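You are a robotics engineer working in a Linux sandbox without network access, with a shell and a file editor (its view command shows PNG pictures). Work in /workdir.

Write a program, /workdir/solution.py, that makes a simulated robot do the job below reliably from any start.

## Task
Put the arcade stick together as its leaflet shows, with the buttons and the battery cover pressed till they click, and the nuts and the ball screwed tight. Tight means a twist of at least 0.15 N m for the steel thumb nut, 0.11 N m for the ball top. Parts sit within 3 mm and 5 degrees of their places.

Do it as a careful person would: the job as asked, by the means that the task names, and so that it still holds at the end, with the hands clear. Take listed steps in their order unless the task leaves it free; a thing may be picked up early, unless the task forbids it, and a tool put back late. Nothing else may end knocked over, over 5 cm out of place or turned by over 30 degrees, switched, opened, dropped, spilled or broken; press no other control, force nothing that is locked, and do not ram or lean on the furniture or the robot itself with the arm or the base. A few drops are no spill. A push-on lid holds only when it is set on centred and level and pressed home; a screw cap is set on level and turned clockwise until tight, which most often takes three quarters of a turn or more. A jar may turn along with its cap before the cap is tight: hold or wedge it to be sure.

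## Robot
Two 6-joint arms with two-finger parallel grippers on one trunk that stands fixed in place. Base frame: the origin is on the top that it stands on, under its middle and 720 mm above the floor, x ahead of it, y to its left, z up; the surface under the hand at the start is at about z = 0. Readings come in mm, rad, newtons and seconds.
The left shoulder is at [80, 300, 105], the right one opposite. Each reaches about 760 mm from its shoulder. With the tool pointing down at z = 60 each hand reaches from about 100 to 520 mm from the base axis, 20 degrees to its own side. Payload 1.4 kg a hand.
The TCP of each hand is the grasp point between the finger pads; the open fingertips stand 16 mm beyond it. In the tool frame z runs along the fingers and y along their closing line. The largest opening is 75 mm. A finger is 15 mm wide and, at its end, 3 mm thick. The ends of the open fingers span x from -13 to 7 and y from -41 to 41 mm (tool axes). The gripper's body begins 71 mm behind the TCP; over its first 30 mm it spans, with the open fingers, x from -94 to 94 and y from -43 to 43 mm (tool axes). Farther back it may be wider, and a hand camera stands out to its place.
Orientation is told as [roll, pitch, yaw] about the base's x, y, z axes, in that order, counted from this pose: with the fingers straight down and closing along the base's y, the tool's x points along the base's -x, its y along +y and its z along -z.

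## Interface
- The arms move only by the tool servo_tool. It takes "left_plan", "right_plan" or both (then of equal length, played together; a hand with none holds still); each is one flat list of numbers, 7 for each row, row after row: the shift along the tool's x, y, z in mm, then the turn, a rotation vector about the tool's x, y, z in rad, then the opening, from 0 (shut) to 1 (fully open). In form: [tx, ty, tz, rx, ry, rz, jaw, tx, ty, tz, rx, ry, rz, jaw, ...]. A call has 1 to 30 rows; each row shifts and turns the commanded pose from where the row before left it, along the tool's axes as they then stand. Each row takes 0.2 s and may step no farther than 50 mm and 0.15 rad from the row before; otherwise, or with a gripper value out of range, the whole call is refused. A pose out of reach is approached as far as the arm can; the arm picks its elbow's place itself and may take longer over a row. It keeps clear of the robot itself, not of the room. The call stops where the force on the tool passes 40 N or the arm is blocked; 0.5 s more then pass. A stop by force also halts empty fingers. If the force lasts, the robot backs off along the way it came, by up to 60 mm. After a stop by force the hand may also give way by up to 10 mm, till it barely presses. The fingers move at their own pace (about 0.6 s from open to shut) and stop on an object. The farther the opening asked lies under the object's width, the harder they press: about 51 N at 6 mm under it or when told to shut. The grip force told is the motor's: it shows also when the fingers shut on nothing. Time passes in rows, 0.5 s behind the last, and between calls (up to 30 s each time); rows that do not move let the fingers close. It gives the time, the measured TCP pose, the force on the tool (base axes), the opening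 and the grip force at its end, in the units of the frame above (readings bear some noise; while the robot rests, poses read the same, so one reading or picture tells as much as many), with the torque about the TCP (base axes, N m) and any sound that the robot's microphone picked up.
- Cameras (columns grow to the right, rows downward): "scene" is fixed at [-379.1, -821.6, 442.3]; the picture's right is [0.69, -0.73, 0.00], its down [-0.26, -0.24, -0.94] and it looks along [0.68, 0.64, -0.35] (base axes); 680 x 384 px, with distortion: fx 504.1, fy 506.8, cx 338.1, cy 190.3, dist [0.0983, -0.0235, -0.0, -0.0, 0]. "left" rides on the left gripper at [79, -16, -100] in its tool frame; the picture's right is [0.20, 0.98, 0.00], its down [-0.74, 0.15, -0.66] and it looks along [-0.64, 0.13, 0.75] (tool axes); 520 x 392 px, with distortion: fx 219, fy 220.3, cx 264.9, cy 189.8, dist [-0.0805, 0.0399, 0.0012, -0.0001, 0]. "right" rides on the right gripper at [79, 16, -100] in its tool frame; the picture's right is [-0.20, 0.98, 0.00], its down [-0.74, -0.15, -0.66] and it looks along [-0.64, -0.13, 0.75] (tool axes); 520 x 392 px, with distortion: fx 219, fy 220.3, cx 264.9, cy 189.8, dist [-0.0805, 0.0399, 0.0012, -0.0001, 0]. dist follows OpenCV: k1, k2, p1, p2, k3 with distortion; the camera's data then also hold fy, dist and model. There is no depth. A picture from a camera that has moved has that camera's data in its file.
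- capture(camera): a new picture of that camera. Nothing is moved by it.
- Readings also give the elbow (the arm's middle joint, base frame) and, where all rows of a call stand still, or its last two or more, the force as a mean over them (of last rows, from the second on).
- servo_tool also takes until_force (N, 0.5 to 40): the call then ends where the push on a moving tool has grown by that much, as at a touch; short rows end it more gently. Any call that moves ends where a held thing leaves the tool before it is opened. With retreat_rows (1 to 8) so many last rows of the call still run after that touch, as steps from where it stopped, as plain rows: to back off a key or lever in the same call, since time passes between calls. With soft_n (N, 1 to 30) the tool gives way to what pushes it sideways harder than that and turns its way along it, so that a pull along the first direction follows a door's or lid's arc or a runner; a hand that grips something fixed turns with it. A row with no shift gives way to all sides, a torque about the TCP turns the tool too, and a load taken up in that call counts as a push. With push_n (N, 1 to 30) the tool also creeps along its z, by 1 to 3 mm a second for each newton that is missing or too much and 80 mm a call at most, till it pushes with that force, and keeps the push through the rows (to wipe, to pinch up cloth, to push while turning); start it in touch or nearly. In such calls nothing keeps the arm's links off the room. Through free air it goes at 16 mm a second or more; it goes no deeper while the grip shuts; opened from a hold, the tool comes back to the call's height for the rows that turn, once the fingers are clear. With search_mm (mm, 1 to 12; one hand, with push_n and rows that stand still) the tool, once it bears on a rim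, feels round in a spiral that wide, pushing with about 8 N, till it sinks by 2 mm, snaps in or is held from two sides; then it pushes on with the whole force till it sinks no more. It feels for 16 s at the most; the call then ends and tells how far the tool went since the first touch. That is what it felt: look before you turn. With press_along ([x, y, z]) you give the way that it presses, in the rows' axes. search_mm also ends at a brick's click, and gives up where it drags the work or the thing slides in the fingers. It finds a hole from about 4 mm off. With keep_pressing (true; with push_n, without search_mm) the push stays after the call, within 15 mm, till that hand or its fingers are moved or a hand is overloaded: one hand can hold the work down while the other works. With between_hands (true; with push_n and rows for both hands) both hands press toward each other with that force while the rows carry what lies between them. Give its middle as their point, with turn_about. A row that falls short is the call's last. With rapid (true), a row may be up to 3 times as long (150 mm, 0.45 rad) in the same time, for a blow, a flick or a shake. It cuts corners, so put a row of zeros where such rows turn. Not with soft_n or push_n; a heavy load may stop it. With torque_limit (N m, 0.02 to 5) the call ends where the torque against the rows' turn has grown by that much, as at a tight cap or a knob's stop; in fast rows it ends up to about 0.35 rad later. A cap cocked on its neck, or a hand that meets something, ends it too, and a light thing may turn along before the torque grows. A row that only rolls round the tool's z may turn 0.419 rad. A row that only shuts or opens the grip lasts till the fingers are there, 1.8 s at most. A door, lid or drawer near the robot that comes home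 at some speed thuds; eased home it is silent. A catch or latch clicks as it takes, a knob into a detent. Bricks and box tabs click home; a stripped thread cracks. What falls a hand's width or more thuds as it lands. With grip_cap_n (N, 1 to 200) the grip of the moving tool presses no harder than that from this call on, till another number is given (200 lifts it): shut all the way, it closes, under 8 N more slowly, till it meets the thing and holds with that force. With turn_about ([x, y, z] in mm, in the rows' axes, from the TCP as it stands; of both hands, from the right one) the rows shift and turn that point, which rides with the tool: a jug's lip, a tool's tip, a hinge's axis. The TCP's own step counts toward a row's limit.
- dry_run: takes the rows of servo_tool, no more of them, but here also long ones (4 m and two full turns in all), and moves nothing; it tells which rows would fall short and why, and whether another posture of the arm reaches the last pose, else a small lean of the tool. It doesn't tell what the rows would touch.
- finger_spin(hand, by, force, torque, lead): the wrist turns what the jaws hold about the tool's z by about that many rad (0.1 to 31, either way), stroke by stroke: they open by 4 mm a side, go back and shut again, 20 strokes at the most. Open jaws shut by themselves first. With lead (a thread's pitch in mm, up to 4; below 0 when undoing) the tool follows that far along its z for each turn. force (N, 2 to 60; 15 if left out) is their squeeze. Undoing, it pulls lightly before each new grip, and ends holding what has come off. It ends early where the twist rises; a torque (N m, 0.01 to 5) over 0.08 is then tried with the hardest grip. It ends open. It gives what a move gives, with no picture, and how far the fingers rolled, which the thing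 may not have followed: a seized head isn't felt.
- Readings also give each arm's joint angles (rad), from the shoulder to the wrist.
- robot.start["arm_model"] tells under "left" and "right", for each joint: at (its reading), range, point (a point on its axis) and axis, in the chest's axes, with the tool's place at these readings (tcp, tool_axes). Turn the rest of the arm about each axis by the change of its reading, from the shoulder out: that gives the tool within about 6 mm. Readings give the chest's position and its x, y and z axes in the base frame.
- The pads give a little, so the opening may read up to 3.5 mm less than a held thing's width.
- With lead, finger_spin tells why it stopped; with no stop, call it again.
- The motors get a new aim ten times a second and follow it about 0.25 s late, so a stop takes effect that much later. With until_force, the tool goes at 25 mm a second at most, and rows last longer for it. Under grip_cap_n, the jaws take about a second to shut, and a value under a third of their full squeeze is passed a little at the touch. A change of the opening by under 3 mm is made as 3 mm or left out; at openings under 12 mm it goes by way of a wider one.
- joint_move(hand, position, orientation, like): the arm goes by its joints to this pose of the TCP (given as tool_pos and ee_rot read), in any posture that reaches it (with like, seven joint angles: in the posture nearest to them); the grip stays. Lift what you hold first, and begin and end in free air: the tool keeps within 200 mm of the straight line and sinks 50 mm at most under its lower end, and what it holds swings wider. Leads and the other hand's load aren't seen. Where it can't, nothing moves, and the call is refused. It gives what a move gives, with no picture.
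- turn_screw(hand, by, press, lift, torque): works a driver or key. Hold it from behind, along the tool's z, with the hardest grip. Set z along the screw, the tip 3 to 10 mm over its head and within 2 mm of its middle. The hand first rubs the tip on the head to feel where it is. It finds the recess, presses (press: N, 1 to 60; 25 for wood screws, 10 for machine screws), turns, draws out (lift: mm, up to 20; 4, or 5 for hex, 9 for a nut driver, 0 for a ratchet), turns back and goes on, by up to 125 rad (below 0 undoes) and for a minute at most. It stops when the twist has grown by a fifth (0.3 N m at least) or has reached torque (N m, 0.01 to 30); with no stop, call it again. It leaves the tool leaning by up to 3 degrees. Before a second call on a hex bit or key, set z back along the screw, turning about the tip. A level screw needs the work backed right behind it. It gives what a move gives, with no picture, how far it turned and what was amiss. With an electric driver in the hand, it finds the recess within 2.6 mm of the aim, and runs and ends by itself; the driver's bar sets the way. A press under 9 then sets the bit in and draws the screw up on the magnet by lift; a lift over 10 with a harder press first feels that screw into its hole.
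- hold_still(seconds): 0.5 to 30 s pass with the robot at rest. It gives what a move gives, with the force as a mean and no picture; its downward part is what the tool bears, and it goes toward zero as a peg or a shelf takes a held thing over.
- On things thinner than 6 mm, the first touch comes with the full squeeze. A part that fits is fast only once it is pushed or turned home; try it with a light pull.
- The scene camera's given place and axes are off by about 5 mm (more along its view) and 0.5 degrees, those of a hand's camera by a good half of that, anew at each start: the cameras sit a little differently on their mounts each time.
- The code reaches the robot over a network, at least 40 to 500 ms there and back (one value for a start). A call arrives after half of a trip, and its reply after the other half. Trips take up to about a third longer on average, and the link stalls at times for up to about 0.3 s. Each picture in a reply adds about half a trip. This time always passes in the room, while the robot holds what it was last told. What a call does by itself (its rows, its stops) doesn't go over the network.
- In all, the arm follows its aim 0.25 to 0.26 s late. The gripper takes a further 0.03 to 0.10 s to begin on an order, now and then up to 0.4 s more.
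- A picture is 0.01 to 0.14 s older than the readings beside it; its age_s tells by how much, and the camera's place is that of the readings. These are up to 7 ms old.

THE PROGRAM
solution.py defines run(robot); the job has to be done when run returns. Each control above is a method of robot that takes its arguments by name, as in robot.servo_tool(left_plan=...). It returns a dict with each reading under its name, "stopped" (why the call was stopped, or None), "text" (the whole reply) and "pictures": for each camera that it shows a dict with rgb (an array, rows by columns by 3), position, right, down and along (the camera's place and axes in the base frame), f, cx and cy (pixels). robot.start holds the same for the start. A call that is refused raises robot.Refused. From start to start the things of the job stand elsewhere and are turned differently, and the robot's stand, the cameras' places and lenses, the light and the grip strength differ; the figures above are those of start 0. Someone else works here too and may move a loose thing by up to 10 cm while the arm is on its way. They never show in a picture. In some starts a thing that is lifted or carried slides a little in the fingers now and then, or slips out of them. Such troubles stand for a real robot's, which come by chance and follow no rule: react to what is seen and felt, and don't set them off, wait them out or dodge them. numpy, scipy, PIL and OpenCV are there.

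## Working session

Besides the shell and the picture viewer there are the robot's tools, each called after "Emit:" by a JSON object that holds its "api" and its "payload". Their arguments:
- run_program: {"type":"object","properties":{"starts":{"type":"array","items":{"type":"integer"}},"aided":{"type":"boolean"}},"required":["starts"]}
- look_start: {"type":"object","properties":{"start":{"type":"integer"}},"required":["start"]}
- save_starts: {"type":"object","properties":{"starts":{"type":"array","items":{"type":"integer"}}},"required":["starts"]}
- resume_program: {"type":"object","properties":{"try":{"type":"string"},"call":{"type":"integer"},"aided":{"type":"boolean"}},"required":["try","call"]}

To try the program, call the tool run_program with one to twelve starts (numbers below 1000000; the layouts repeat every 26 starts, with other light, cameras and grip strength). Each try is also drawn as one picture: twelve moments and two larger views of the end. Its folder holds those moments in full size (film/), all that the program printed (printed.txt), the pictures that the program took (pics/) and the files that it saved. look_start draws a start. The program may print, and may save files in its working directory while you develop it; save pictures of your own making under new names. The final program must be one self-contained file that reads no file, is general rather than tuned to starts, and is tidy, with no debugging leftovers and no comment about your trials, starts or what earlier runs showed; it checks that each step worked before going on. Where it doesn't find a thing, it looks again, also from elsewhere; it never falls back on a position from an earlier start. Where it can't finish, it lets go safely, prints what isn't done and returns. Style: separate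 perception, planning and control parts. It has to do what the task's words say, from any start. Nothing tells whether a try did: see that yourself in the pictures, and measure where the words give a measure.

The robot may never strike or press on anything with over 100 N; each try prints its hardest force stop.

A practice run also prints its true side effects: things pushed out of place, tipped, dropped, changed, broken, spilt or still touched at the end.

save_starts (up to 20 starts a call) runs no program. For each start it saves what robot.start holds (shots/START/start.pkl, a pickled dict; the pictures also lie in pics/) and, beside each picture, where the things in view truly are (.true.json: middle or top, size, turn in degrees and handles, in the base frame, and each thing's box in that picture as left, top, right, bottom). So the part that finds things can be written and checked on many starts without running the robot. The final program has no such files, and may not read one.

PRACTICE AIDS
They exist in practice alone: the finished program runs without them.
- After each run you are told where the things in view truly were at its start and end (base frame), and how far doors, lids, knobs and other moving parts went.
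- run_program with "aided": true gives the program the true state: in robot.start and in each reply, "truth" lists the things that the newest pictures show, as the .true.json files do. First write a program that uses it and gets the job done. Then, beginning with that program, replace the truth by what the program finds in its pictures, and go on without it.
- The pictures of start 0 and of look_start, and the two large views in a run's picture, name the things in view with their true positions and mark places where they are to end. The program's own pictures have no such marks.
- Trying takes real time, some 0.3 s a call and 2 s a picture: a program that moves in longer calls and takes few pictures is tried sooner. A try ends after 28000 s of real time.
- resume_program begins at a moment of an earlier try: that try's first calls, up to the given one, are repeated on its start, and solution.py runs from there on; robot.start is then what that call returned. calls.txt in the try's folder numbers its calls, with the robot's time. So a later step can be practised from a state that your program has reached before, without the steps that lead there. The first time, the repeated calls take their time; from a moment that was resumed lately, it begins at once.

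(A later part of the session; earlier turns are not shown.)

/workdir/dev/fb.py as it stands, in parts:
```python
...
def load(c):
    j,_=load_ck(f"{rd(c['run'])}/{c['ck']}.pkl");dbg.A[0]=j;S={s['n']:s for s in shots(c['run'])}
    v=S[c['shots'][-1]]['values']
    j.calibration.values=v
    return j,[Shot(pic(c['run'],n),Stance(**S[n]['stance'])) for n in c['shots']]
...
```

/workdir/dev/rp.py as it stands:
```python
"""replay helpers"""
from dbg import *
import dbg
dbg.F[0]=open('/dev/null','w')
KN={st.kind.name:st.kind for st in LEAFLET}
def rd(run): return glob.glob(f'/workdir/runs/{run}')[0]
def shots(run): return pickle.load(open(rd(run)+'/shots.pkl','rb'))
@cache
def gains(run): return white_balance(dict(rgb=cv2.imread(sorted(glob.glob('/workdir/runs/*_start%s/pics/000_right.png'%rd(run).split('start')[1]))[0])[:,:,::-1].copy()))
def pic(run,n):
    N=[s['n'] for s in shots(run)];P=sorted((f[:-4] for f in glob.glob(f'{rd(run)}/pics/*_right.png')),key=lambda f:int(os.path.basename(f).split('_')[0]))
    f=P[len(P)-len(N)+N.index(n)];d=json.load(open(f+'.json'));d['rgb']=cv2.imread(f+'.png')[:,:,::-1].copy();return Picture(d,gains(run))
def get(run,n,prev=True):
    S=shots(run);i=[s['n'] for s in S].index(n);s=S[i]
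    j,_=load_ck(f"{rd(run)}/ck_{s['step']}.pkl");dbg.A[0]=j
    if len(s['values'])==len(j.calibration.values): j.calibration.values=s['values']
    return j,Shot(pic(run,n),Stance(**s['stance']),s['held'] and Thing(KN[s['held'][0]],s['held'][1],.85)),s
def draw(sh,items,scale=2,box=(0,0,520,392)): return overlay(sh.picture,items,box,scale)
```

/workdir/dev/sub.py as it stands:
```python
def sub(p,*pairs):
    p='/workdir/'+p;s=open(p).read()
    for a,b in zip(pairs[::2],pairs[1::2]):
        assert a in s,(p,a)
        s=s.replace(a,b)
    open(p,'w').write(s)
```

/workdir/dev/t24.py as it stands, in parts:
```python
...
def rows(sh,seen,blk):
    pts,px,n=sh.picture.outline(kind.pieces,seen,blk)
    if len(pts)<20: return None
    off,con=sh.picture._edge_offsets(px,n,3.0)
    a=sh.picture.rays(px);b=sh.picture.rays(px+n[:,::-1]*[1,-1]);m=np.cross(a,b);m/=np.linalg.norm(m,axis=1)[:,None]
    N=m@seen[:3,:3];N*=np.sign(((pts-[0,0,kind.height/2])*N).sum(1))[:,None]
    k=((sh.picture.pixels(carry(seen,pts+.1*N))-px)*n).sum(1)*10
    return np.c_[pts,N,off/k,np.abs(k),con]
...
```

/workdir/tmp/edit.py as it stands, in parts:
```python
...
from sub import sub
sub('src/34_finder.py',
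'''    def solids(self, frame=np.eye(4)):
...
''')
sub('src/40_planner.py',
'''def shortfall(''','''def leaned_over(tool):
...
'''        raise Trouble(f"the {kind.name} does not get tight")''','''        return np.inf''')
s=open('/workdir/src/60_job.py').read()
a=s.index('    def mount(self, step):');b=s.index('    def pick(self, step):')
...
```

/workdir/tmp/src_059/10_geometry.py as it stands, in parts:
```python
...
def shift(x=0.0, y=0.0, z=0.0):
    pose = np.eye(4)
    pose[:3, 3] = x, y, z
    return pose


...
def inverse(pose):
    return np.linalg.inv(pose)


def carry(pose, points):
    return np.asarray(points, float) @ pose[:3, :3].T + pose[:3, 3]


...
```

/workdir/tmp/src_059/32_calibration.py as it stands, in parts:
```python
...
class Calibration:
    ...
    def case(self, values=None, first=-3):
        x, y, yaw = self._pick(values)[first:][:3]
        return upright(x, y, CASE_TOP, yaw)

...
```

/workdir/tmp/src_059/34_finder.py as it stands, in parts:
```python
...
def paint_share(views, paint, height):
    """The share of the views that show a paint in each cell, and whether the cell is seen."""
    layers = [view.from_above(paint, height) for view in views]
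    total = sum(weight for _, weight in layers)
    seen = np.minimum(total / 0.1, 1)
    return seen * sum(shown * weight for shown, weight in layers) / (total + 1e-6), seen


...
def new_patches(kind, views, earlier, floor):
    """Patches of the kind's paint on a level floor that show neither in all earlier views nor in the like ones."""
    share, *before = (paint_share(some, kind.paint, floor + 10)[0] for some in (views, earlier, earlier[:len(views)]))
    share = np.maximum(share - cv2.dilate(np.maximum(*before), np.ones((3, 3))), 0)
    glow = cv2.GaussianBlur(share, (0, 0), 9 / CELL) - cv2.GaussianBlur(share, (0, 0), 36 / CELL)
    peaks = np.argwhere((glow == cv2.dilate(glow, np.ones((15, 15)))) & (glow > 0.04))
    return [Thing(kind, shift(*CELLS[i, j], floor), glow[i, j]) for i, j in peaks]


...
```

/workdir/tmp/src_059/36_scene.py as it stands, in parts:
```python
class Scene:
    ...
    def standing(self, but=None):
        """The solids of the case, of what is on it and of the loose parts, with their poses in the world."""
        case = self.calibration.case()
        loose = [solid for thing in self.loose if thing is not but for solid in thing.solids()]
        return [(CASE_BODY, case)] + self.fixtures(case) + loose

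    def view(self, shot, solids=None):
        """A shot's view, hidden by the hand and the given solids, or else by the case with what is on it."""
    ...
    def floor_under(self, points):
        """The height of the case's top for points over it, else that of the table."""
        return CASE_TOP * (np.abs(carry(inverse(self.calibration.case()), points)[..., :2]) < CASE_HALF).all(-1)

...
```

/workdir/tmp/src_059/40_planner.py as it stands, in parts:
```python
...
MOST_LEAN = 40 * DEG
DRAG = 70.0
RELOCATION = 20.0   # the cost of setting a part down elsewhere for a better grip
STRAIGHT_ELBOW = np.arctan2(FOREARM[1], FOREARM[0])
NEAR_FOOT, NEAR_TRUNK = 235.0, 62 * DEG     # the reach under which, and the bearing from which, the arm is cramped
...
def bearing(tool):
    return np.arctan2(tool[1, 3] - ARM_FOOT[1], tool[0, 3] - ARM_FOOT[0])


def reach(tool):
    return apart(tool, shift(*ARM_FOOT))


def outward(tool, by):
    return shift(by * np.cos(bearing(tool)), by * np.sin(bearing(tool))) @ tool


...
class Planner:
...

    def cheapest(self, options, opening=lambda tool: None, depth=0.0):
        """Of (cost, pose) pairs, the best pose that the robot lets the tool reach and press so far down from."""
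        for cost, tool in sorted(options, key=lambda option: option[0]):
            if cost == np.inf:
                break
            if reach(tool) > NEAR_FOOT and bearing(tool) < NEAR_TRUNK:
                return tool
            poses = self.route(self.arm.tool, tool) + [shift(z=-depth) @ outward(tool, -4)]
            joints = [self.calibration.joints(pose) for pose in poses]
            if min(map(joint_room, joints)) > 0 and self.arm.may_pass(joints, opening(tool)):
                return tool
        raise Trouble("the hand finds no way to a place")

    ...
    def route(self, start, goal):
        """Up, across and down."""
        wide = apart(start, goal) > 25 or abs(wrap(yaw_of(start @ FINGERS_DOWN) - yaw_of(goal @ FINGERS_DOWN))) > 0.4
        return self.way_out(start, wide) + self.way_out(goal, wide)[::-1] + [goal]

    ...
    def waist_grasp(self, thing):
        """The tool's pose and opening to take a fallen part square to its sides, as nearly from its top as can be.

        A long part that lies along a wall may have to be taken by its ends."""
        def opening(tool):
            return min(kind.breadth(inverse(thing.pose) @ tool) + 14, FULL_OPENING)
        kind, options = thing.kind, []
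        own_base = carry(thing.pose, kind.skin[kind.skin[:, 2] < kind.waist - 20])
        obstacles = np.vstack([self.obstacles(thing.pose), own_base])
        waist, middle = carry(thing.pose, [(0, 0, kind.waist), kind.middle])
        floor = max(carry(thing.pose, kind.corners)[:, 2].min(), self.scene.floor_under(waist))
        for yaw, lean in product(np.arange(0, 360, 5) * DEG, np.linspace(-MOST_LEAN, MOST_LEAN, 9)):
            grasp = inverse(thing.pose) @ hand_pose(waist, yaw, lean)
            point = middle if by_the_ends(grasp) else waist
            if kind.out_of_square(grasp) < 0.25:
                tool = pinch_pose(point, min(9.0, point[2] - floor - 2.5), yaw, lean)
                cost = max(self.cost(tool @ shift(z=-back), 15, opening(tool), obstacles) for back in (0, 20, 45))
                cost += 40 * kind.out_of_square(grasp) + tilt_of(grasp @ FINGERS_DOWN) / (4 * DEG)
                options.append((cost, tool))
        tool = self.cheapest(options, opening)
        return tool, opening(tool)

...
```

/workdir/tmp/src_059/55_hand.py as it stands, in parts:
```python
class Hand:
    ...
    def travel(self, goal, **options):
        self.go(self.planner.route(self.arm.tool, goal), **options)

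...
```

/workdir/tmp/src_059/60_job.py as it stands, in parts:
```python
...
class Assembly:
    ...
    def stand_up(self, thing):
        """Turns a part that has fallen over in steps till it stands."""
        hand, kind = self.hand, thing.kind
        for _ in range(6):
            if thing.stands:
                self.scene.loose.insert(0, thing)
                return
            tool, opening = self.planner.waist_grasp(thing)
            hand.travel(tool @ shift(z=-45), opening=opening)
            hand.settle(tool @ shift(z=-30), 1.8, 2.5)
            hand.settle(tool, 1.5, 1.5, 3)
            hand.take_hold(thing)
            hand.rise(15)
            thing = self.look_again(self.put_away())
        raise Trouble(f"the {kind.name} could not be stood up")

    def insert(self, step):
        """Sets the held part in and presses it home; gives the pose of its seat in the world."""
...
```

```bash
cd /workdir/dev; export OMP_NUM_THREADS=1; python fb.py 059; cat t65.py t67.py; python - <<'E'
from fb import *
C=sorted((c for c in pickle.load(open('/workdir/tmp/fb.pkl','rb')) if c['what']=='near'),key=lambda c:(max('057',c['run'][:3]),c['step']))
for i,c in enumerate(C):
    d=np.linalg.norm(c['place'][:2]-c['at'][:2])
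    if c['run'][:3]=='059' and d<70 and 'None' in c['line']: print(i,c['run'],c['step'],c['at'].round(),c['tilt'],d.round())
E
```

```text
107 sweeps 38 near<30 44 30-70 11 far 14
"""montage of the close views of some benchmark cases, with the last result of t66"""
from fb import *
C=sorted((c for c in pickle.load(open('/workdir/tmp/fb.pkl','rb')) if c['what']=='near'),key=lambda c:(max('057',c['run'][:3]),c['step']))
R_={r[0]:r[-1] for r in pickle.load(open('/workdir/tmp/t66.pkl','rb'))}
rows=[]
for i in map(int,sys.argv[1:]):
    c=C[i];j,sh=load(c);row=[];kind=LEAFLET[c['step']].kind
    for s in sh:
        v=j.scene.view(s,j.scene.standing());p=s.picture.pixels(carry(v.back,c['at']));R=95 if c['step']==10 else 36
        it=[(s.picture.outline(kind.pieces,v.back@R_[i],v.blockers)[1],(0,255,0))] if R_.get(i) is not None else []
        im=cv2.resize(overlay(s.picture,it,(p[0]-R,p[1]-R,p[0]+R,p[1]+R),230/2/R),(230,230))
        cv2.putText(im,str(i),(3,18),0,.6,(0,255,255),2);row.append(im)
    rows.append(np.hstack(row+[np.zeros_like(row[0])]*(4-len(row))))
cv2.imwrite('/workdir/tmp/m.png',np.vstack(rows))
from fb import *
C=sorted((c for c in pickle.load(open('/workdir/tmp/fb.pkl','rb')) if c['what']=='near'),key=lambda c:(max('057',c['run'][:3]),c['step']))
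for i in map(int,sys.argv[1:]):
    c=C[i];kind=LEAFLET[c['step']].kind;print(i,kind.name,c['tilt'])
    G=sorted(pickle.load(open(f'/workdir/tmp/g{i}.pkl','rb')),key=lambda g:-g[0])
    for n,(w,l,seed,s,P) in enumerate(G):
        e=np.linalg.norm(carry(P,[0,0,kind.height/2])-c['at']);t=tilt_of(P)/DEG
        if n<3 or seed>999 or e<6 and abs(t-c['tilt'])<15 and n<12: print('  ',n,'w %.0f like %.0f seed %.0f s %.2f err %.0f tilt %.0f'%(w,l,seed,s,e,t))
248 059_start151 6 [ 405. -203.   17.] 118 11.0
249 059_start154 6 [ 339. -297.   16.] 80 6.0
252 059_start153 7 [ 147. -226.   14.] 180 14.0
264 059_start143 10 [ 352. -126.   75.] 78 53.0
265 059_start143 10 [ 352. -126.   75.] 78 61.0
273 059_start150 10 [ 252. -119.   77.] 8 5.0
274 059_start150 10 [ 252. -119.   77.] 8 51.0
286 059_start146 11 [369. -89.  51.] 0 62.0
292 059_start152 11 [250. -50.   5.] 0 63.0
```

```bash
cd /workdir/dev; export OMP_NUM_THREADS=1; python t66.py - 273 264 248 249 252 286; python t67.py 248 249 252 273 264; python t65.py 248 249 252 264 273 286
```

```text
273 joystick unit [ 252. -119.   77.] 8 off 5 z46 | err 1 tilt 0 s 0.67 t 76 ok
264 joystick unit [ 352. -126.   75.] 78 off 53 z46 | err 19 tilt 119 s 0.51 t 73 WRONG
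248 red button [ 405. -203.   17.] 118 off 11 z0 | err 3 tilt 102 s 0.60 t 6 WRONG
249 red button [ 339. -297.   16.] 80 off 6 z0 | err 2 tilt 79 s 0.73 t 10 ok
252 purple button [ 147. -226.   14.] 180 off 14 z0 | err 5 tilt 122 s 0.49 t 3 WRONG
286 thumb nut [369. -89.  51.] 0 off 62 z46 | err 79 tilt 105 s 0.00 t 4 WRONG
0.62 right 2 wrong 0; 0.66 right 2 wrong 0; 0.7 right 1 wrong 0; 0.73 right 0 wrong 0; of 6 t 28.8
248 red button 118
   0 w 31 like 102 seed 102 s 0.60 err 3 tilt 102
   1 w 30 like 87 seed 92 s 0.63 err 3 tilt 101
   2 w 27 like 87 seed 112 s 0.61 err 3 tilt 103
   7 w 20 like 78 seed 1135 s 0.53 err 10 tilt 135
   10 w 18 like 102 seed 102 s 0.50 err 3 tilt 103
   11 w 17 like 70 seed 120 s 0.57 err 2 tilt 126
   12 w 17 like 79 seed 1135 s 0.51 err 10 tilt 135
   19 w 12 like 66 seed 1135 s 0.51 err 9 tilt 135
   30 w -6 like 2 seed 1180 s 0.54 err 3 tilt 180
   37 w -26 like -7 seed 1000 s 0.48 err 7 tilt 1
249 red button 80
   0 w 50 like 113 seed 90 s 0.73 err 2 tilt 79
   1 w 50 like 113 seed 90 s 0.73 err 2 tilt 79
   2 w 49 like 113 seed 79 s 0.72 err 2 tilt 78
   3 w 49 like 113 seed 79 s 0.72 err 2 tilt 78
   4 w 48 like 113 seed 89 s 0.71 err 3 tilt 79
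   5 w 48 like 113 seed 89 s 0.71 err 3 tilt 79
   6 w 48 like 113 seed 79 s 0.71 err 2 tilt 78
   7 w 48 like 113 seed 79 s 0.71 err 2 tilt 78
   8 w 48 like 90 seed 90 s 0.76 err 1 tilt 80
   9 w 44 like 97 seed 90 s 0.72 err 1 tilt 80
   10 w 43 like 113 seed 69 s 0.67 err 1 tilt 72
   11 w 43 like 113 seed 69 s 0.67 err 1 tilt 72
   27 w 2 like 49 seed 1000 s 0.50 err 3 tilt 1
   35 w -29 like -17 seed 1135 s 0.41 err 6 tilt 135
   64 w -51 like -20 seed 1180 s 0.30 err 54 tilt 180
   67 w -57 like -28 seed 1135 s 0.25 err 53 tilt 135
   68 w -63 like -25 seed 1135 s 0.25 err 56 tilt 135
   72 w -105 like -132 seed 1000 s 0.31 err 50 tilt 0
252 purple button 180
   0 w -6 like 9 seed 113 s 0.49 err 5 tilt 122
   1 w -7 like 9 seed 123 s 0.48 err 7 tilt 127
   2 w -7 like 8 seed 114 s 0.48 err 5 tilt 121
   13 w -18 like -5 seed 1135 s 0.44 err 7 tilt 135
   14 w -18 like 2 seed 1135 s 0.44 err 8 tilt 135
   20 w -21 like 2 seed 1135 s 0.37 err 7 tilt 136
273 joystick unit 8
   0 w 664 like 628 seed 1000 s 0.91 err 1 tilt 7
   1 w 664 like 628 seed 1000 s 0.91 err 1 tilt 7
   2 w 663 like 624 seed 1000 s 0.91 err 1 tilt 7
   3 w 542 like 657 seed 0 s 0.91 err 1 tilt 7
   4 w 542 like 657 seed 0 s 0.91 err 1 tilt 7
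   5 w 542 like 657 seed 0 s 0.91 err 1 tilt 7
   6 w 542 like 657 seed 0 s 0.91 err 1 tilt 7
   7 w 542 like 657 seed 8 s 0.91 err 1 tilt 7
   8 w 542 like 657 seed 17 s 0.91 err 1 tilt 7
   9 w 542 like 657 seed 6 s 0.91 err 1 tilt 7
   10 w 542 like 657 seed 8 s 0.91 err 1 tilt 7
   11 w 542 like 657 seed 17 s 0.91 err 1 tilt 7
   72 w -357 like -116 seed 1180 s 0.20 err 67 tilt 178
   73 w -357 like -116 seed 1180 s 0.20 err 67 tilt 178
   81 w -587 like 80 seed 1180 s 0.14 err 47 tilt 180
264 joystick unit 78
   0 w -11 like 238 seed 109 s 0.51 err 19 tilt 119
   1 w -20 like 238 seed 120 s 0.51 err 19 tilt 119
   2 w -33 like 238 seed 118 s 0.49 err 19 tilt 119
   53 w -407 like 123 seed 1180 s 0.21 err 45 tilt 180
   54 w -407 like 123 seed 1180 s 0.21 err 45 tilt 180
   56 w -416 like 110 seed 1180 s 0.21 err 45 tilt 180
   76 w -681 like -118 seed 1000 s 0.17 err 13 tilt 1
```

View /workdir/tmp/m.png

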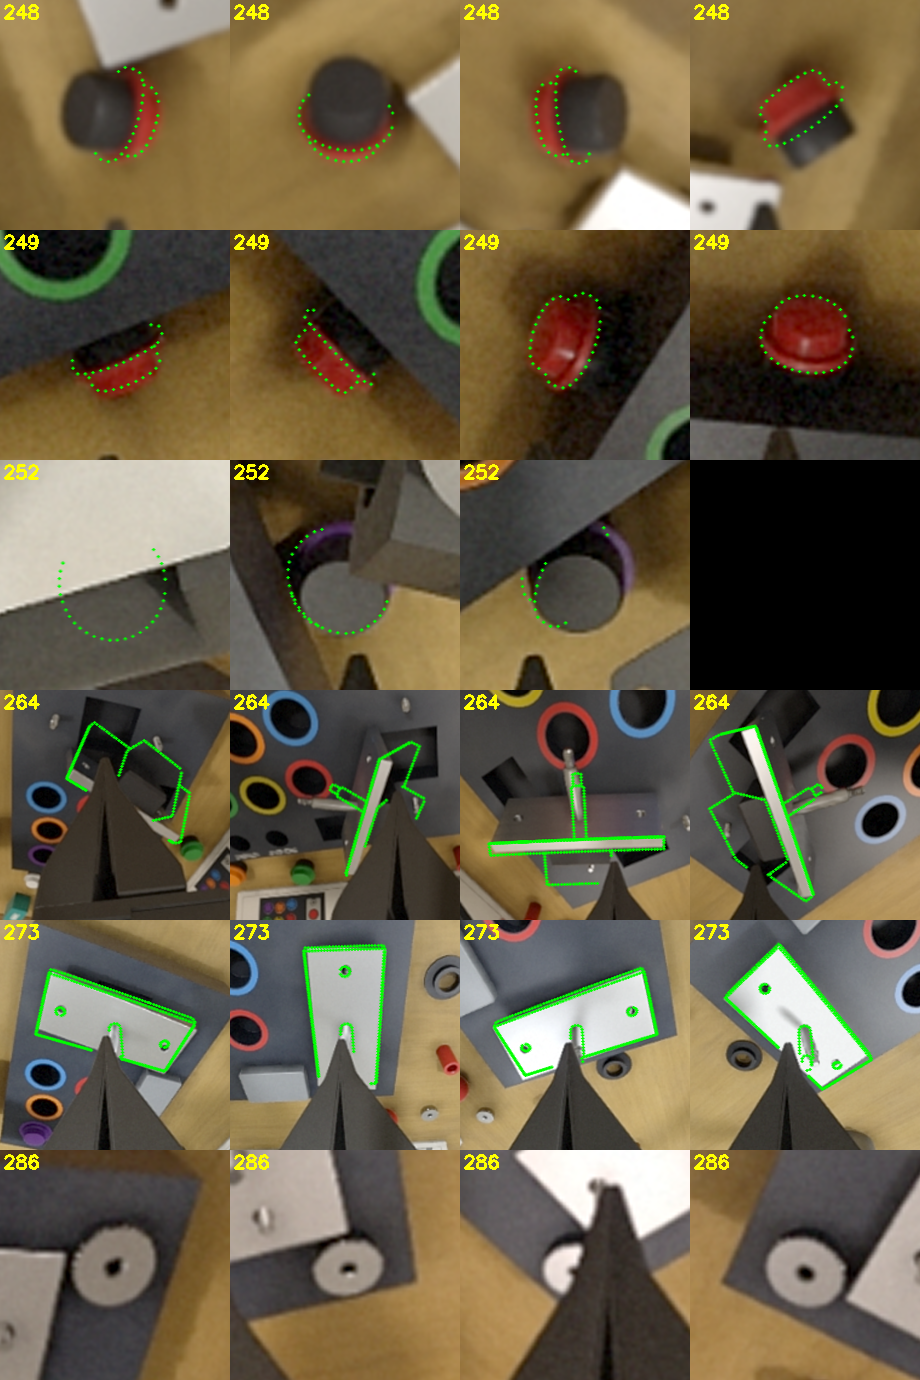

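```bash
cd /workdir; grep -n -A14 "FALL waist lean 10 rel 107" runs/059_start148/debug.txt | cut -c1-420; echo; grep -n -B3 -A8 "FALL waist lean 40 rel 142" runs/059_start149/debug.txt | head -14 | cut -c1-520; echo; grep -n -B16 -A2 "#350 t564" runs/059_start153/debug.txt | cut -c1-330; cat src/50_arm.py
```

```text
170:  FALL waist lean 10 rel 107 roll 68 open 48
171-    #172 t226 n9 tcp [ 405.2 -409.9   66.8] y50 F [1.5 0.9 2.1] Mz -0.02 w 47.6 g 0.1  
172-    #175 t229 n2 tcp [ 404.2 -411.3   52.4] y50 F [-0.3 -0.1  1. ] Mz 0.01 w 47.6 g 0.1  
173-    #177 t230 n1 tcp [ 404.5 -410.6   51.5] y50 F [-3.1  0.3  0. ] Mz 0.01 w 47.6 g 0.1  
174-  settled 1.1 0.3
175-    #179 t233 n6 tcp [ 404.5 -411.2   39.9] y50 F [ 4.3  1.7 14.8] Mz -0.11 w 47.6 g 0.1  
176-  TROUBLE the arm was stopped (something is in the way)
177-    #181 t236 n5 tcp [ 405.  -410.3  146.2] y50 F [ 1.6  0.2 -0.8] Mz 0.03 w 47.6 g 0.2  
178-    #183 t240 n11 tcp [ 366.  -427.   154.3] y-12 F [-0.6  0.8 -0.1] Mz 0.01 w 0.0 g 16.4  
179-  shot #185
180-  case [ 0.95  0.58 -0.01  0.   -0.    0.04] places 1
181-  stock 14 / 10 orange button d [-3.6 -0.1];
182-    #186 t244 n10 tcp [ 348.3 -380.1  153.9] y-70 F [0.3 0.2 0.4] Mz 0.03 w 0.0 g 16.0  
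183-  shot #188
184-  case [ 0.34  0.65 -0.14  0.04  0.01 -0.14] places 1

677-    #727 t1134 n1 tcp [234.8  -1.6 146.1] y169 F [0.7 0.  0.7] Mz 0.02 w 55.0 g 0.2  
678-  may_pass False #728 r 333 55.37712209374631
679-  may_pass True #729 r 334 55.35231480555705
680:  FALL waist lean 40 rel 142 roll -65 open 55
681-    #730 t1141 n28 tcp [167.9  -4.7  77.4] y0 F [0.4 0.1 1.5] Mz -0.01 w 55.0 g 0.1  ["right hand out of reach, approached as far as the arm can: row 27 (row 27: the arm would meet the robot's body; short by 6.0 mm and 0.0 rad)"]
682-  TROUBLE the arm was stopped (out of reach)
683-    #731 t1142 n3 tcp [167.6  -5.8 138.8] y1 F [ 0.7 -0.7 -1.9] Mz -0.02 w 55.0 g 0.0  
684-    #733 t1146 n9 tcp [186.6 -95.6 153.7] y23 F [-1.1 -0.5 -1.3] Mz -0.01 w 0.0 g 12.5  
685-  shot #735
686-  case [ 0.19 -0.08  0.01  0.01  0.01 -0.07] places 1
687-  stock 12 / 2
688-    #736 t1151 n13 tcp [ 186.  -115.6  155.4] y95 F [-0.9 -0.1 -0.1] Mz -0.02 w 0.0 g 12.1  
--
770-    #810 t1272 n1 tcp [234.    3.5 142.7] y170 F [ 0.3  1.2 -0.9] Mz -0.07 w 55.9 g 0.1  

318-  grasp at [ 171. -511.] roll -29 lean 8 clear 22 strain 0.0 r 238 foot 59 skew 0 off [-1. -0.] 
319-    #335 t548 n20 tcp [ 171.8 -508.1  147.8] y-90 F [ 0.9 -0.1  0.3] Mz 0.03 w 50.4 g 0.1  
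320-  shot #337
321-  stock 15 / 15 battery cover d [-0.2 -0.5];
322-  grasp at [ 171. -512.] roll -29 lean 8 clear 22 strain 0.0 r 238 foot 59 skew 0 off [-1.  0.] 
323-    #338 t551 n6 tcp [ 171.2 -511.5   40.6] y-90 F [ 0.4 -0.4  1.5] Mz 0.03 w 50.4 g 0.0  
324-  shot #340
325-  stock 15 / 15 battery cover d [-0.2 -0.1];
326-    #341 t554 n2 tcp [ 171.  -509.8   30.2] y-91 F [ 0.4 -0.1  1.3] Mz 0.03 w 50.4 g 0.1  
327-  settled 1.0 -0.6
328-    #343 t556 n2 tcp [ 171.1 -510.6   16.4] y-91 F [0.4 0.5 0.3] Mz 0.04 w 50.4 g 0.0  
329-  settled 0.5 -0.6
330-    #345 t558 n1 tcp [ 171.9 -510.2   16. ] y-91 F [-0.5 -0.1 -0.1] Mz 0.0 w 37.8 g 39.8 {'grip_cap_n': 40.0} 
331-  shot #347
332-  grasped [ 0.97 -0.01 16.09] axis [-8.   0.1] 0.96
333-    #348 t560 n3 tcp [ 170.6 -509.4   29.8] y-91 F [-0.1 -0.3 -1.4] Mz 0.0 w 37.8 g 39.9  
334:    #350 t564 n29 tcp [ 180.8 -504.5  148.1] y-86 F [0.6 0.5 0. ] Mz 0.0 w 0.0 g 9.5  ['stopped in row 6 (right hand): the held thing left the tool; the commanded pose is now the measured one']
335-  TROUBLE the battery cover slipped out of the fingers
336-  TRUTH scene [('arcade stick case', [248.0, -191.0, 32.0], [0.0, 65.0], -92.0, 0), ('battery cover', [164.0, -510.0, 7.0], [0.0, 14.0], -93.0, 0)]


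# ========================================================================= control

class Arm:
    """Moves the right arm by its joints, and makes up for their friction and softness."""
    DEAD_BAND = np.array([5, 10, 10, 9, 8, 6]) * 1e-3
    STIFFNESS = np.array([80, 80, 80, 10, 10, 10]) * 1e3

    def __init__(self, robot, calibration):
        self.robot, self.calibration = robot, calibration
        self.clicks, self.gains = 0, white_balance(robot.start["pictures"]["right"])
        self._take(robot.start)
        self.aim, self.opening = self.joints.copy(), min(self.width, FULL_OPENING)
        self.bias, self.dead_band = np.zeros(6), self.DEAD_BAND.copy()
        self.idle_force = 4.0   # what the force reads in free air

    def _take(self, reply):
        self.reply, self.rests = reply, False
        self.joints, self.width = read_joints(reply), reply["right_width"]
        self.force, self.twist = np.array(reply["right_contact_force"], float), reply["right_wrist_torque"][2]
        self._listen(reply)

    def _listen(self, reply):
        self.clicks += "snap" in reply["text"]
        return reply

    @property
    def stance(self):
        return Stance(self.joints, np.clip((self.aim - self.bias - self.joints) / self.dead_band, -1, 1), self.width)

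    @property
    def tool(self):
        return self.calibration.tool(self.joints, self.stance.drive)

    def _plan(self, aims):
        poses = tool_at(np.vstack([self.aim, *aims]))
        rows = np.c_[step_of(inverse(poses[:-1]) @ poses[1:]), np.full(len(aims), self.opening / FULL_OPENING)]
        return rows.round(6).ravel().tolist()

    def send(self, aims, opening=None, **options):
        """Plays one row for each aim; tells why it was stopped, if it was."""
        self.opening = self.opening if opening is None else float(np.clip(opening, 0, FULL_OPENING))
        for first in range(0, len(aims), 30):
            part = aims[first:first + 30]
            self._take(self.robot.servo_tool(right_plan=self._plan(part), **options))
            self.aim = part[-1]
            stopped = self.reply["stopped"] or ("out of reach" if "out of reach" in self.reply["text"] else None)
            if stopped:
                self.aim, self.bias = self.joints.copy(), np.zeros(6)
                return stopped
        return None

    def may_pass(self, waypoints, opening=None):
        """Asks the robot whether the arm keeps clear of itself; it judges by the opening as that stands."""
        if opening is not None and abs(opening - self.opening) > 3:
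            self.grip(opening)
        aims = [self.aim]
        for goal in waypoints:
            aims += list(np.linspace(aims[-1], goal + self.bias, int(np.abs(goal - aims[-1]).max() / 0.6) + 2)[1:])
        return "fall short" not in self.robot.dry_run(right_plan=self._plan(aims[1:][-30:]))["text"]

    @staticmethod
    def _between(start, end, pace):
        """Rows along a straight line of the joints, no more than the pace apart."""
        poses = tool_at(np.linspace(start, end, 9))
        steps = step_of(inverse(poses[:-1]) @ poses[1:])
        size = 8 * max(np.linalg.norm(steps[:, :3], axis=1).max() / pace,
                       np.linalg.norm(steps[:, 3:], axis=1).max() / 0.14)
        return list(np.linspace(start, end, int(size) + 2)[1:])

    def _wind_up(self, joints, push):
        """How far the aim must lie beyond the joints for the tool to push down with a force."""
        return -push * jacobian(lambda q: tool_at(q)[2, 3], joints) / self.STIFFNESS

    def move(self, waypoints, opening=None, pace=40.0, push=0.0, touching=False, **options):
        """Goes through joint readings, and at the last of them pushes down with a force."""
        wanted, aims = self.joints, [self.aim]
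        for goal in waypoints:
            start, way = wanted, np.clip((goal - wanted) / 0.003, -1, 1)
            for wanted in self._between(start, goal, pace):
                aims += self._between(aims[-1], wanted + self.bias + way * self.dead_band, 45.0)
        if push:
            aims += self._between(aims[-1], aims[-1] + self._wind_up(wanted, push), 8.0)
        before = self.joints
        stopped = self.send(aims[1:], opening, **options)
        if stopped or touching or push:
            return stopped
        self.rest()
        force, usual = np.linalg.norm(self.force), self.idle_force
        self.idle_force += 0.1 * (force - usual)
        if force > 8 + 2.5 * usual:
            return "something is in the way"
        lag, moved = self.aim - self.joints, (self.joints - before) * way > 0.003
        surprise = moved * (lag - way * self.dead_band - self.bias)
        self.dead_band = np.clip(self.dead_band + 0.08 * surprise * way, 0.002, 0.04)
        self.bias = np.clip(self.bias + 0.45 * surprise, lag - 1.2 * self.dead_band, lag + 1.2 * self.dead_band)
        return None

    def rest(self):
        """Waits till the arm has stopped swaying."""
        for _ in range(6):
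            if not self.rests:
                before = self.joints
                self._take(self.robot.hold_still(seconds=0.5))
                self.rests = np.abs(self.joints - before).max() < 0.002

    def relax(self):
        """Takes the load off whatever the tool bears on."""
        self.move([self.joints], touching=True)

    def grip(self, opening, **options):
        return self.send([self.aim], opening, **options)

    def capture(self):
        self.rest()
        return Picture(self._listen(self.robot.capture(camera="right"))["pictures"]["right"], self.gains)
```

```bash
cd /workdir; cat dev/t63.py; sed -n 1,80p src/30_outline.py
```

```text
"""sweep benchmark: rank of the true place among the traces"""
from fb import *
import multiprocessing as mp
if len(sys.argv)>1: exec(open(sys.argv[1]).read())
def one(c):
    j,sh=load(c);kind=LEAFLET[c['step']].kind;t0=time.time()
    P=j.scene.traces(kind,sh,j.arm.tool);d=np.array([np.linalg.norm(p[:2,3]-c['at'][:2]) for p in P])
    hit=np.flatnonzero(d<(45 if kind is JOYSTICK else 30))
    return c,(hit[0] if len(hit) else None),len(P),(P[hit[0]][:3,3]-c['at']).round() if len(hit) else d.min(initial=999).round(),time.time()-t0
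if __name__=='__main__':
    C=sorted((c for c in pickle.load(open('/workdir/tmp/fb.pkl','rb')) if c['what']=='sweep' and len(c['shots'])==10),key=lambda c:c['step'])
    R=mp.Pool(2).map(one,C,1)
    for c,r,n,d,t in R:
        if r!=0: print(c['run'],c['ck'],LEAFLET[c['step']].kind.name,c['at'].round(),c['tilt'],'rank',r,'of',n,d)
    print('first',sum(r[1]==0 for r in R),'top3',sum(r[1] is not None and r[1]<3 for r in R),'top6',sum(r[1] is not None and r[1]<6 for r in R),'of',len(R),'mean n',np.mean([r[2] for r in R]).round(1),'t',np.mean([r[4] for r in R]).round(1))
# ====================================================================== perception

@dataclass
class Fit:
    pose: np.ndarray            # of the thing, in the camera's frame
    information: np.ndarray     # what the edges alone say about a step of that pose
    measured: np.ndarray        # the step to where the edges alone would put it
    seen: int                   # outline points in view
    support: float              # the share of them that lie on an edge


def white_balance(data):
    """Gains for red, green and blue that take a camera's colour cast off the grey and white things in a picture."""
    colours = cv2.GaussianBlur(np.float32(data["rgb"]), (0, 0), 2).reshape(-1, 3) / WHITE_LIGHT
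    grey = colours[(np.ptp(colours, axis=1) < 0.3 * colours.max(1)) & (colours.max(1) < 245)].mean(0)
    return np.float32(grey[1] / grey)


class Picture:
    """One picture with its lens, and the fitting of known outlines to its edges."""
    CAP = 9.0

    def __init__(self, data, gains):
        self.rgb, self.gains = np.asarray(data["rgb"]), gains
        self.size = np.array(self.rgb.shape[1::-1])
        self.focal = np.array([data["f"], data.get("fy", data["f"])], float)
        self.middle = np.array([data["cx"], data["cy"]], float)
        self.dist = np.array(data.get("dist", np.zeros(5)), float)

    @cached_property
    def _paint_bits(self):
        smooth = np.minimum(cv2.GaussianBlur(self.rgb * self.gains / 255, (0, 0), 0.7), 1)
        h, s, v = cv2.split(cv2.cvtColor(smooth, cv2.COLOR_RGB2HSV))
        return sum(np.uint16(1 << i) * ((180 - np.abs(np.abs(h - hue) - 180) <= leeway)
                                        & (s >= saturation[0]) & (s <= saturation[1])
                                        & (v >= brightness[0]) & (v <= brightness[1] + 1e-3))
                   for i, (hue, leeway, saturation, brightness) in enumerate(PAINTS.values()))

    def painted(self, paint):
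        """Which pixels show a paint: 255 where they do, else 0."""
        return np.uint8(255) * (self._paint_bits & (1 << list(PAINTS).index(paint)) > 0)

    @lru_cache(maxsize=4)
    def _edge_maps(self):
        """The picture as brightness and two colour contrasts, and their slopes by column and by row."""
        red, green, blue = cv2.split(self.rgb.astype(np.float32))
        channels = cv2.merge([(red + green + blue) / 3, red - green, (red + green) / 2 - blue])
        smooth = cv2.GaussianBlur(channels, (0, 0), 0.8)
        return channels, [cv2.Sobel(smooth, cv2.CV_32F, dx, 1 - dx) / 8 for dx in (1, 0)]

    def pixels(self, points):
        """Where points of the camera's frame show."""
        depth = np.maximum(points[..., 2], 1.0)
        x, y = points[..., 0] / depth, points[..., 1] / depth
        k1, k2, p1, p2, k3 = self.dist
        r2 = np.minimum(x * x + y * y, 4.0)
        gain = 1 + r2 * (k1 + r2 * (k2 + r2 * k3))
        bent = np.stack([x * gain + 2 * p1 * x * y + p2 * (r2 + 2 * x * x),
                         y * gain + p1 * (r2 + 2 * y * y) + 2 * p2 * x * y], -1)
        return bent * self.focal + self.middle

    def rays(self, pixels):
        plain = (np.asarray(pixels, float).reshape(-1, 1, 2) - self.middle) / self.focal
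        stop = (cv2.TERM_CRITERIA_COUNT, 20, 0)
        flat = cv2.undistortPointsIter(plain, np.eye(3), self.dist, None, None, stop).reshape(-1, 2)
        return np.c_[flat, np.ones(len(flat))]

    def shows(self, pixels, border=4):
        return ((pixels >= border) & (pixels <= self.size - 1 - border)).all(-1)

    @staticmethod
    def sample(image, pixels, how=cv2.INTER_LINEAR):
        pixels = np.ascontiguousarray(pixels, np.float32)
        return cv2.remap(image, pixels, None, how, borderMode=cv2.BORDER_REPLICATE)

    def _rim(self, piece, pose):
        """Points on the piece's outline that are in the picture, about 2.5 pixels apart, and the way it runs."""
        seen = carry(pose, piece.points)
        flat = piece.points[:, :2] if piece.flat else 100 * seen[:, :2] / np.maximum(seen[:, 2:], 5.0)
        corners = piece.points[cv2.convexHull(flat.astype(np.float32), returnPoints=False).ravel()]
```

```bash
cd /workdir; export OMP_NUM_THREADS=1; python - <<'E'
import sys; sys.path.insert(0,'dev')
from sub import sub
sub('src/40_planner.py','''    def cheapest(self, options, opening=lambda tool: None, depth=0.0):
        """Of (cost, pose) pairs, the best pose that the robot lets the tool reach and press so far down from."""
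''','''    def cheapest(self, options, opening=lambda tool: None, depth=0.0, run_up=0.0):
        """Of (cost, pose) pairs, the best pose that the robot lets the tool run up to and press so far down from."""
''','''            if reach(tool) > NEAR_FOOT and bearing(tool) < NEAR_TRUNK:
                return tool
            poses = self.route(self.arm.tool, tool) + [shift(z=-depth) @ outward(tool, -4)]
''','''            before = tool @ shift(z=-run_up)
            if reach(before) > NEAR_FOOT and bearing(before) < NEAR_TRUNK:
                return tool
            poses = self.route(self.arm.tool, before) + [shift(z=-depth) @ outward(tool, -4)]
''','''for back in (0, 20, 45))''','''for back in (0, 20, RUN_UP))''','tool = self.cheapest(options, opening)\n','tool = self.cheapest(options, opening, run_up=RUN_UP)\n',
'DRAG = 70.0\n','DRAG, RUN_UP = 70.0, 45.0   # how far a hemmed-in part is slid, and a fallen one neared along the fingers\n')
sub('src/60_job.py','hand.travel(tool @ shift(z=-45), opening=opening)','hand.travel(tool @ shift(z=-RUN_UP), opening=opening)')
E
cd dev; time python t63.py
```

```text
041_start3 ck_r3 battery pack [ 225. -592.   15.] 90 rank None of 0 999.0
045_start115 ck_r3 battery pack [ -26. -104.   15.] 90 rank None of 0 999.0
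045_start115 ck_r4 battery pack [ -35. -102.   15.] 90 rank None of 0 999.0
041_start13 ck_r1 battery cover [ 117. -253.   20.] 113 rank None of 6 33.0
041_start10 ck_r1 white button [ 476. -304.   14.] 180 rank None of 3 129.0
058_start144 ck_r2 white button [ 449. -391.   14.] 80 rank 1 of 4 [  4.  -4. -14.]
041_start13 ck_r2 white button [231. -98.  14.] 180 rank 3 of 4 [ -9.  -6. -14.]
041_start13 ck_r3 green button [ 460. -482.   16.] 80 rank None of 1 54.0
058_start144 ck_r3 green button [  96. -228.   16.] 80 rank None of 0 999.0
059_start150 ck_r3 green button [ 157. -599.   16.] 80 rank None of 0 999.0
058_start142 ck_r1 red button [ -60. -164.   16.] 80 rank None of 0 999.0
058_start147 ck_r4 purple button [ 117. -209.   14.] 180 rank None of 0 999.0
058_start142 ck_r6 orange button [ 61. -47.  16.] 80 rank None of 0 999.0
041_start2 ck_r2 joystick unit [ 276. -119.   75.] 78 rank 2 of 9 [ 33.  12. -29.]
041_start3 ck_r4 joystick unit [ 452. -144.   38.] 0 rank 1 of 7 [ 13. -26. -38.]
045_start119 ck_r1 joystick unit [ 322. -132.   84.] 0 rank 1 of 2 [-40.  10. -38.]
052_start272 ck_r1 joystick unit [ 420. -181.   38.] 0 rank None of 2 120.0
058_start146 ck_r1 joystick unit [ 299. -189.   66.] 117 rank 2 of 4 [ 10.   7. -20.]
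059_start143 ck_r1 joystick unit [ 352. -126.   75.] 78 rank None of 7 53.0
059_start154 ck_r4 joystick unit [ 364. -140.   66.] 117 rank 1 of 7 [ 35.   9. -20.]
041_start10 ck_r5 thumb nut [ 249. -274.   11.] 90 rank 2 of 4 [  0.   5. -11.]
041_start7 ck_r4 thumb nut [181.  55.  11.] 90 rank 1 of 5 [  2.   9. -11.]
058_start143 ck_r3 thumb nut [397.  81.  11.] 90 rank 2 of 6 [  8.   4. -11.]
059_start146 ck_r2 thumb nut [369. -89.  51.] 0 rank None of 4 62.0
059_start149 ck_r2 thumb nut [202.  22.   5.] 0 rank 1 of 4 [-1. -3. -5.]
059_start152 ck_r2 thumb nut [250. -50.   5.] 0 rank 2 of 3 [-1. -0. -5.]
041_start9 ck_r4 thumb nut [372. -21.   5.] 0 rank 1 of 6 [-0.  1. -5.]
045_start108 ck_r3 thumb nut [304.  14.  11.] 90 rank 3 of 6 [  2.   8. -11.]
045_start122 ck_r2 shaft sleeve [91. 38.  8.] 90 rank None of 1 291.0
045_start128 ck_r8 dust washer [342. -56.  87.] 33 rank None of 6 227.0
059_start152 ck_r5 dust washer [499. 156.   6.] 0 rank None of 0 999.0
041_start12 ck_r2 ball top [521.  75.  16.] 135 rank None of 1 365.0
first 116 top3 128 top6 130 of 148 mean n 2.5 t 2.4
real	3m14.488s
user	6m16.956s
sys	0m3.102s
```

```bash
cd /workdir; export OMP_NUM_THREADS=1; python - <<'E'
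import sys; sys.path.insert(0,'dev')
from sub import sub
sub('src/34_finder.py','''    share, *before = (paint_share(some, kind.paint, floor + 10)[0] for some in (views, earlier, earlier[:len(views)]))
''','''    paint = "white" if kind.paint == "steel" and floor else kind.paint     # the case's top passes for dull steel
    share, *before = (paint_share(some, paint, floor + 10)[0] for some in (views, earlier, earlier[:len(views)]))
''')
sub('dev/t63.py',"and len(c['shots'])==10)","and len(c['shots'])==10 and (len(sys.argv)<3 or c['step'] in (10,11,12) and c['at'][2]>45))","if len(sys.argv)>1: exec","if len(sys.argv)>1 and sys.argv[1]!='-': exec","if r!=0: print","if r!=0 or len(R)<30: print")
E
cd dev; time python t63.py - x
```

```text
041_start10 ck_r4 joystick unit [ 423. -128.   84.] 0 rank 0 of 2 [-12.   9. -38.]
041_start2 ck_r2 joystick unit [ 276. -119.   75.] 78 rank 1 of 7 [ 15.  24. -29.]
041_start5 ck_r6 joystick unit [ 241. -162.   84.] 57 rank 0 of 5 [ 32.   4. -38.]
045_start119 ck_r1 joystick unit [ 322. -132.   84.] 0 rank 0 of 2 [-28.  28. -38.]
058_start141 ck_r5 joystick unit [ 362. -148.   89.] 35 rank 0 of 6 [-17.  17. -43.]
058_start142 ck_r8 joystick unit [ 278. -110.   83.] 3 rank 0 of 3 [-23.  12. -37.]
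058_start143 ck_r1 joystick unit [ 358. -168.   64.] 121 rank None of 4 47.0
058_start143 ck_r2 joystick unit [ 367. -155.   66.] 117 rank 2 of 5 [-31.  33. -20.]
058_start144 ck_r7 joystick unit [ 280. -133.   84.] 5 rank 0 of 5 [-22.  11. -38.]
058_start146 ck_r1 joystick unit [ 299. -189.   66.] 117 rank 2 of 4 [ 13.   4. -20.]
058_start147 ck_r7 joystick unit [259. -93.  74.] 35 rank 0 of 6 [-25.  -2. -28.]
059_start143 ck_r1 joystick unit [ 352. -126.   75.] 78 rank 0 of 7 [-10.  43. -29.]
059_start146 ck_r1 joystick unit [ 358. -150.   84.] 0 rank 0 of 5 [ -7.  16. -38.]
059_start149 ck_r1 joystick unit [ 257. -119.   84.] 0 rank 0 of 5 [-29.  15. -38.]
059_start150 ck_r5 joystick unit [ 252. -119.   77.] 8 rank 0 of 5 [-27.  12. -31.]
059_start151 ck_r4 joystick unit [ 326. -105.   84.] 0 rank 0 of 6 [-17.  40. -38.]
059_start152 ck_r1 joystick unit [ 298. -132.   84.] 0 rank 0 of 3 [-16.  28. -38.]
059_start153 ck_r7 joystick unit [ 340. -105.   84.] 0 rank 0 of 4 [-16.  22. -38.]
059_start154 ck_r4 joystick unit [ 364. -140.   66.] 117 rank 2 of 4 [-16.  36. -20.]
059_start146 ck_r2 thumb nut [369. -89.  51.] 0 rank None of 4 60.0
first 14 top3 18 top6 18 of 20 mean n 4.6 t 2.4
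real	0m25.753s
user	0m49.428s
sys	0m0.727s
```

```bash
cd /workdir/dev; export OMP_NUM_THREADS=1; cat > t69.py <<'E'
from fb import *
c=[c for c in pickle.load(open('/workdir/tmp/fb.pkl','rb')) if c['what']=='sweep' and c['run']=='059_start146' and c['step']==11][0]
j,sh=load(c);S=j.scene;views=[S.view(s,S.standing()) for s in sh];i,k=np.round((c['at'][:2]-CELLS[0,0])/CELL).astype(int);rows=[]
for paint in ('steel','white'):
    L=[paint_share(v,paint,56)[0] for v in (views,S.first_views,S.first_views[:10])];L.append(paint_share(views,paint,56)[1])
    sh_=np.maximum(L[0]-cv2.dilate(np.maximum(L[1],L[2]),np.ones((3,3))),0);L.append(sh_)
    glow=cv2.GaussianBlur(sh_,(0,0),3)-cv2.GaussianBlur(sh_,(0,0),12);print(paint,glow[i-2:i+3,k-2:k+3].max(),S.floor_under(c['at']),carry(inverse(j.calibration.case()),c['at']))
    rows.append(np.hstack([cv2.resize(np.uint8(255*l[i-30:i+30,k-30:k+30]),(200,200),interpolation=0) for l in L]))
cv2.imwrite('/workdir/tmp/m.png',np.vstack(rows))
E
python t69.py
```

```text
steel 0.3897003 46.0 [-110.59   66.89    5.  ]
white 0.29376033 46.0 [-110.59   66.89    5.  ]
```

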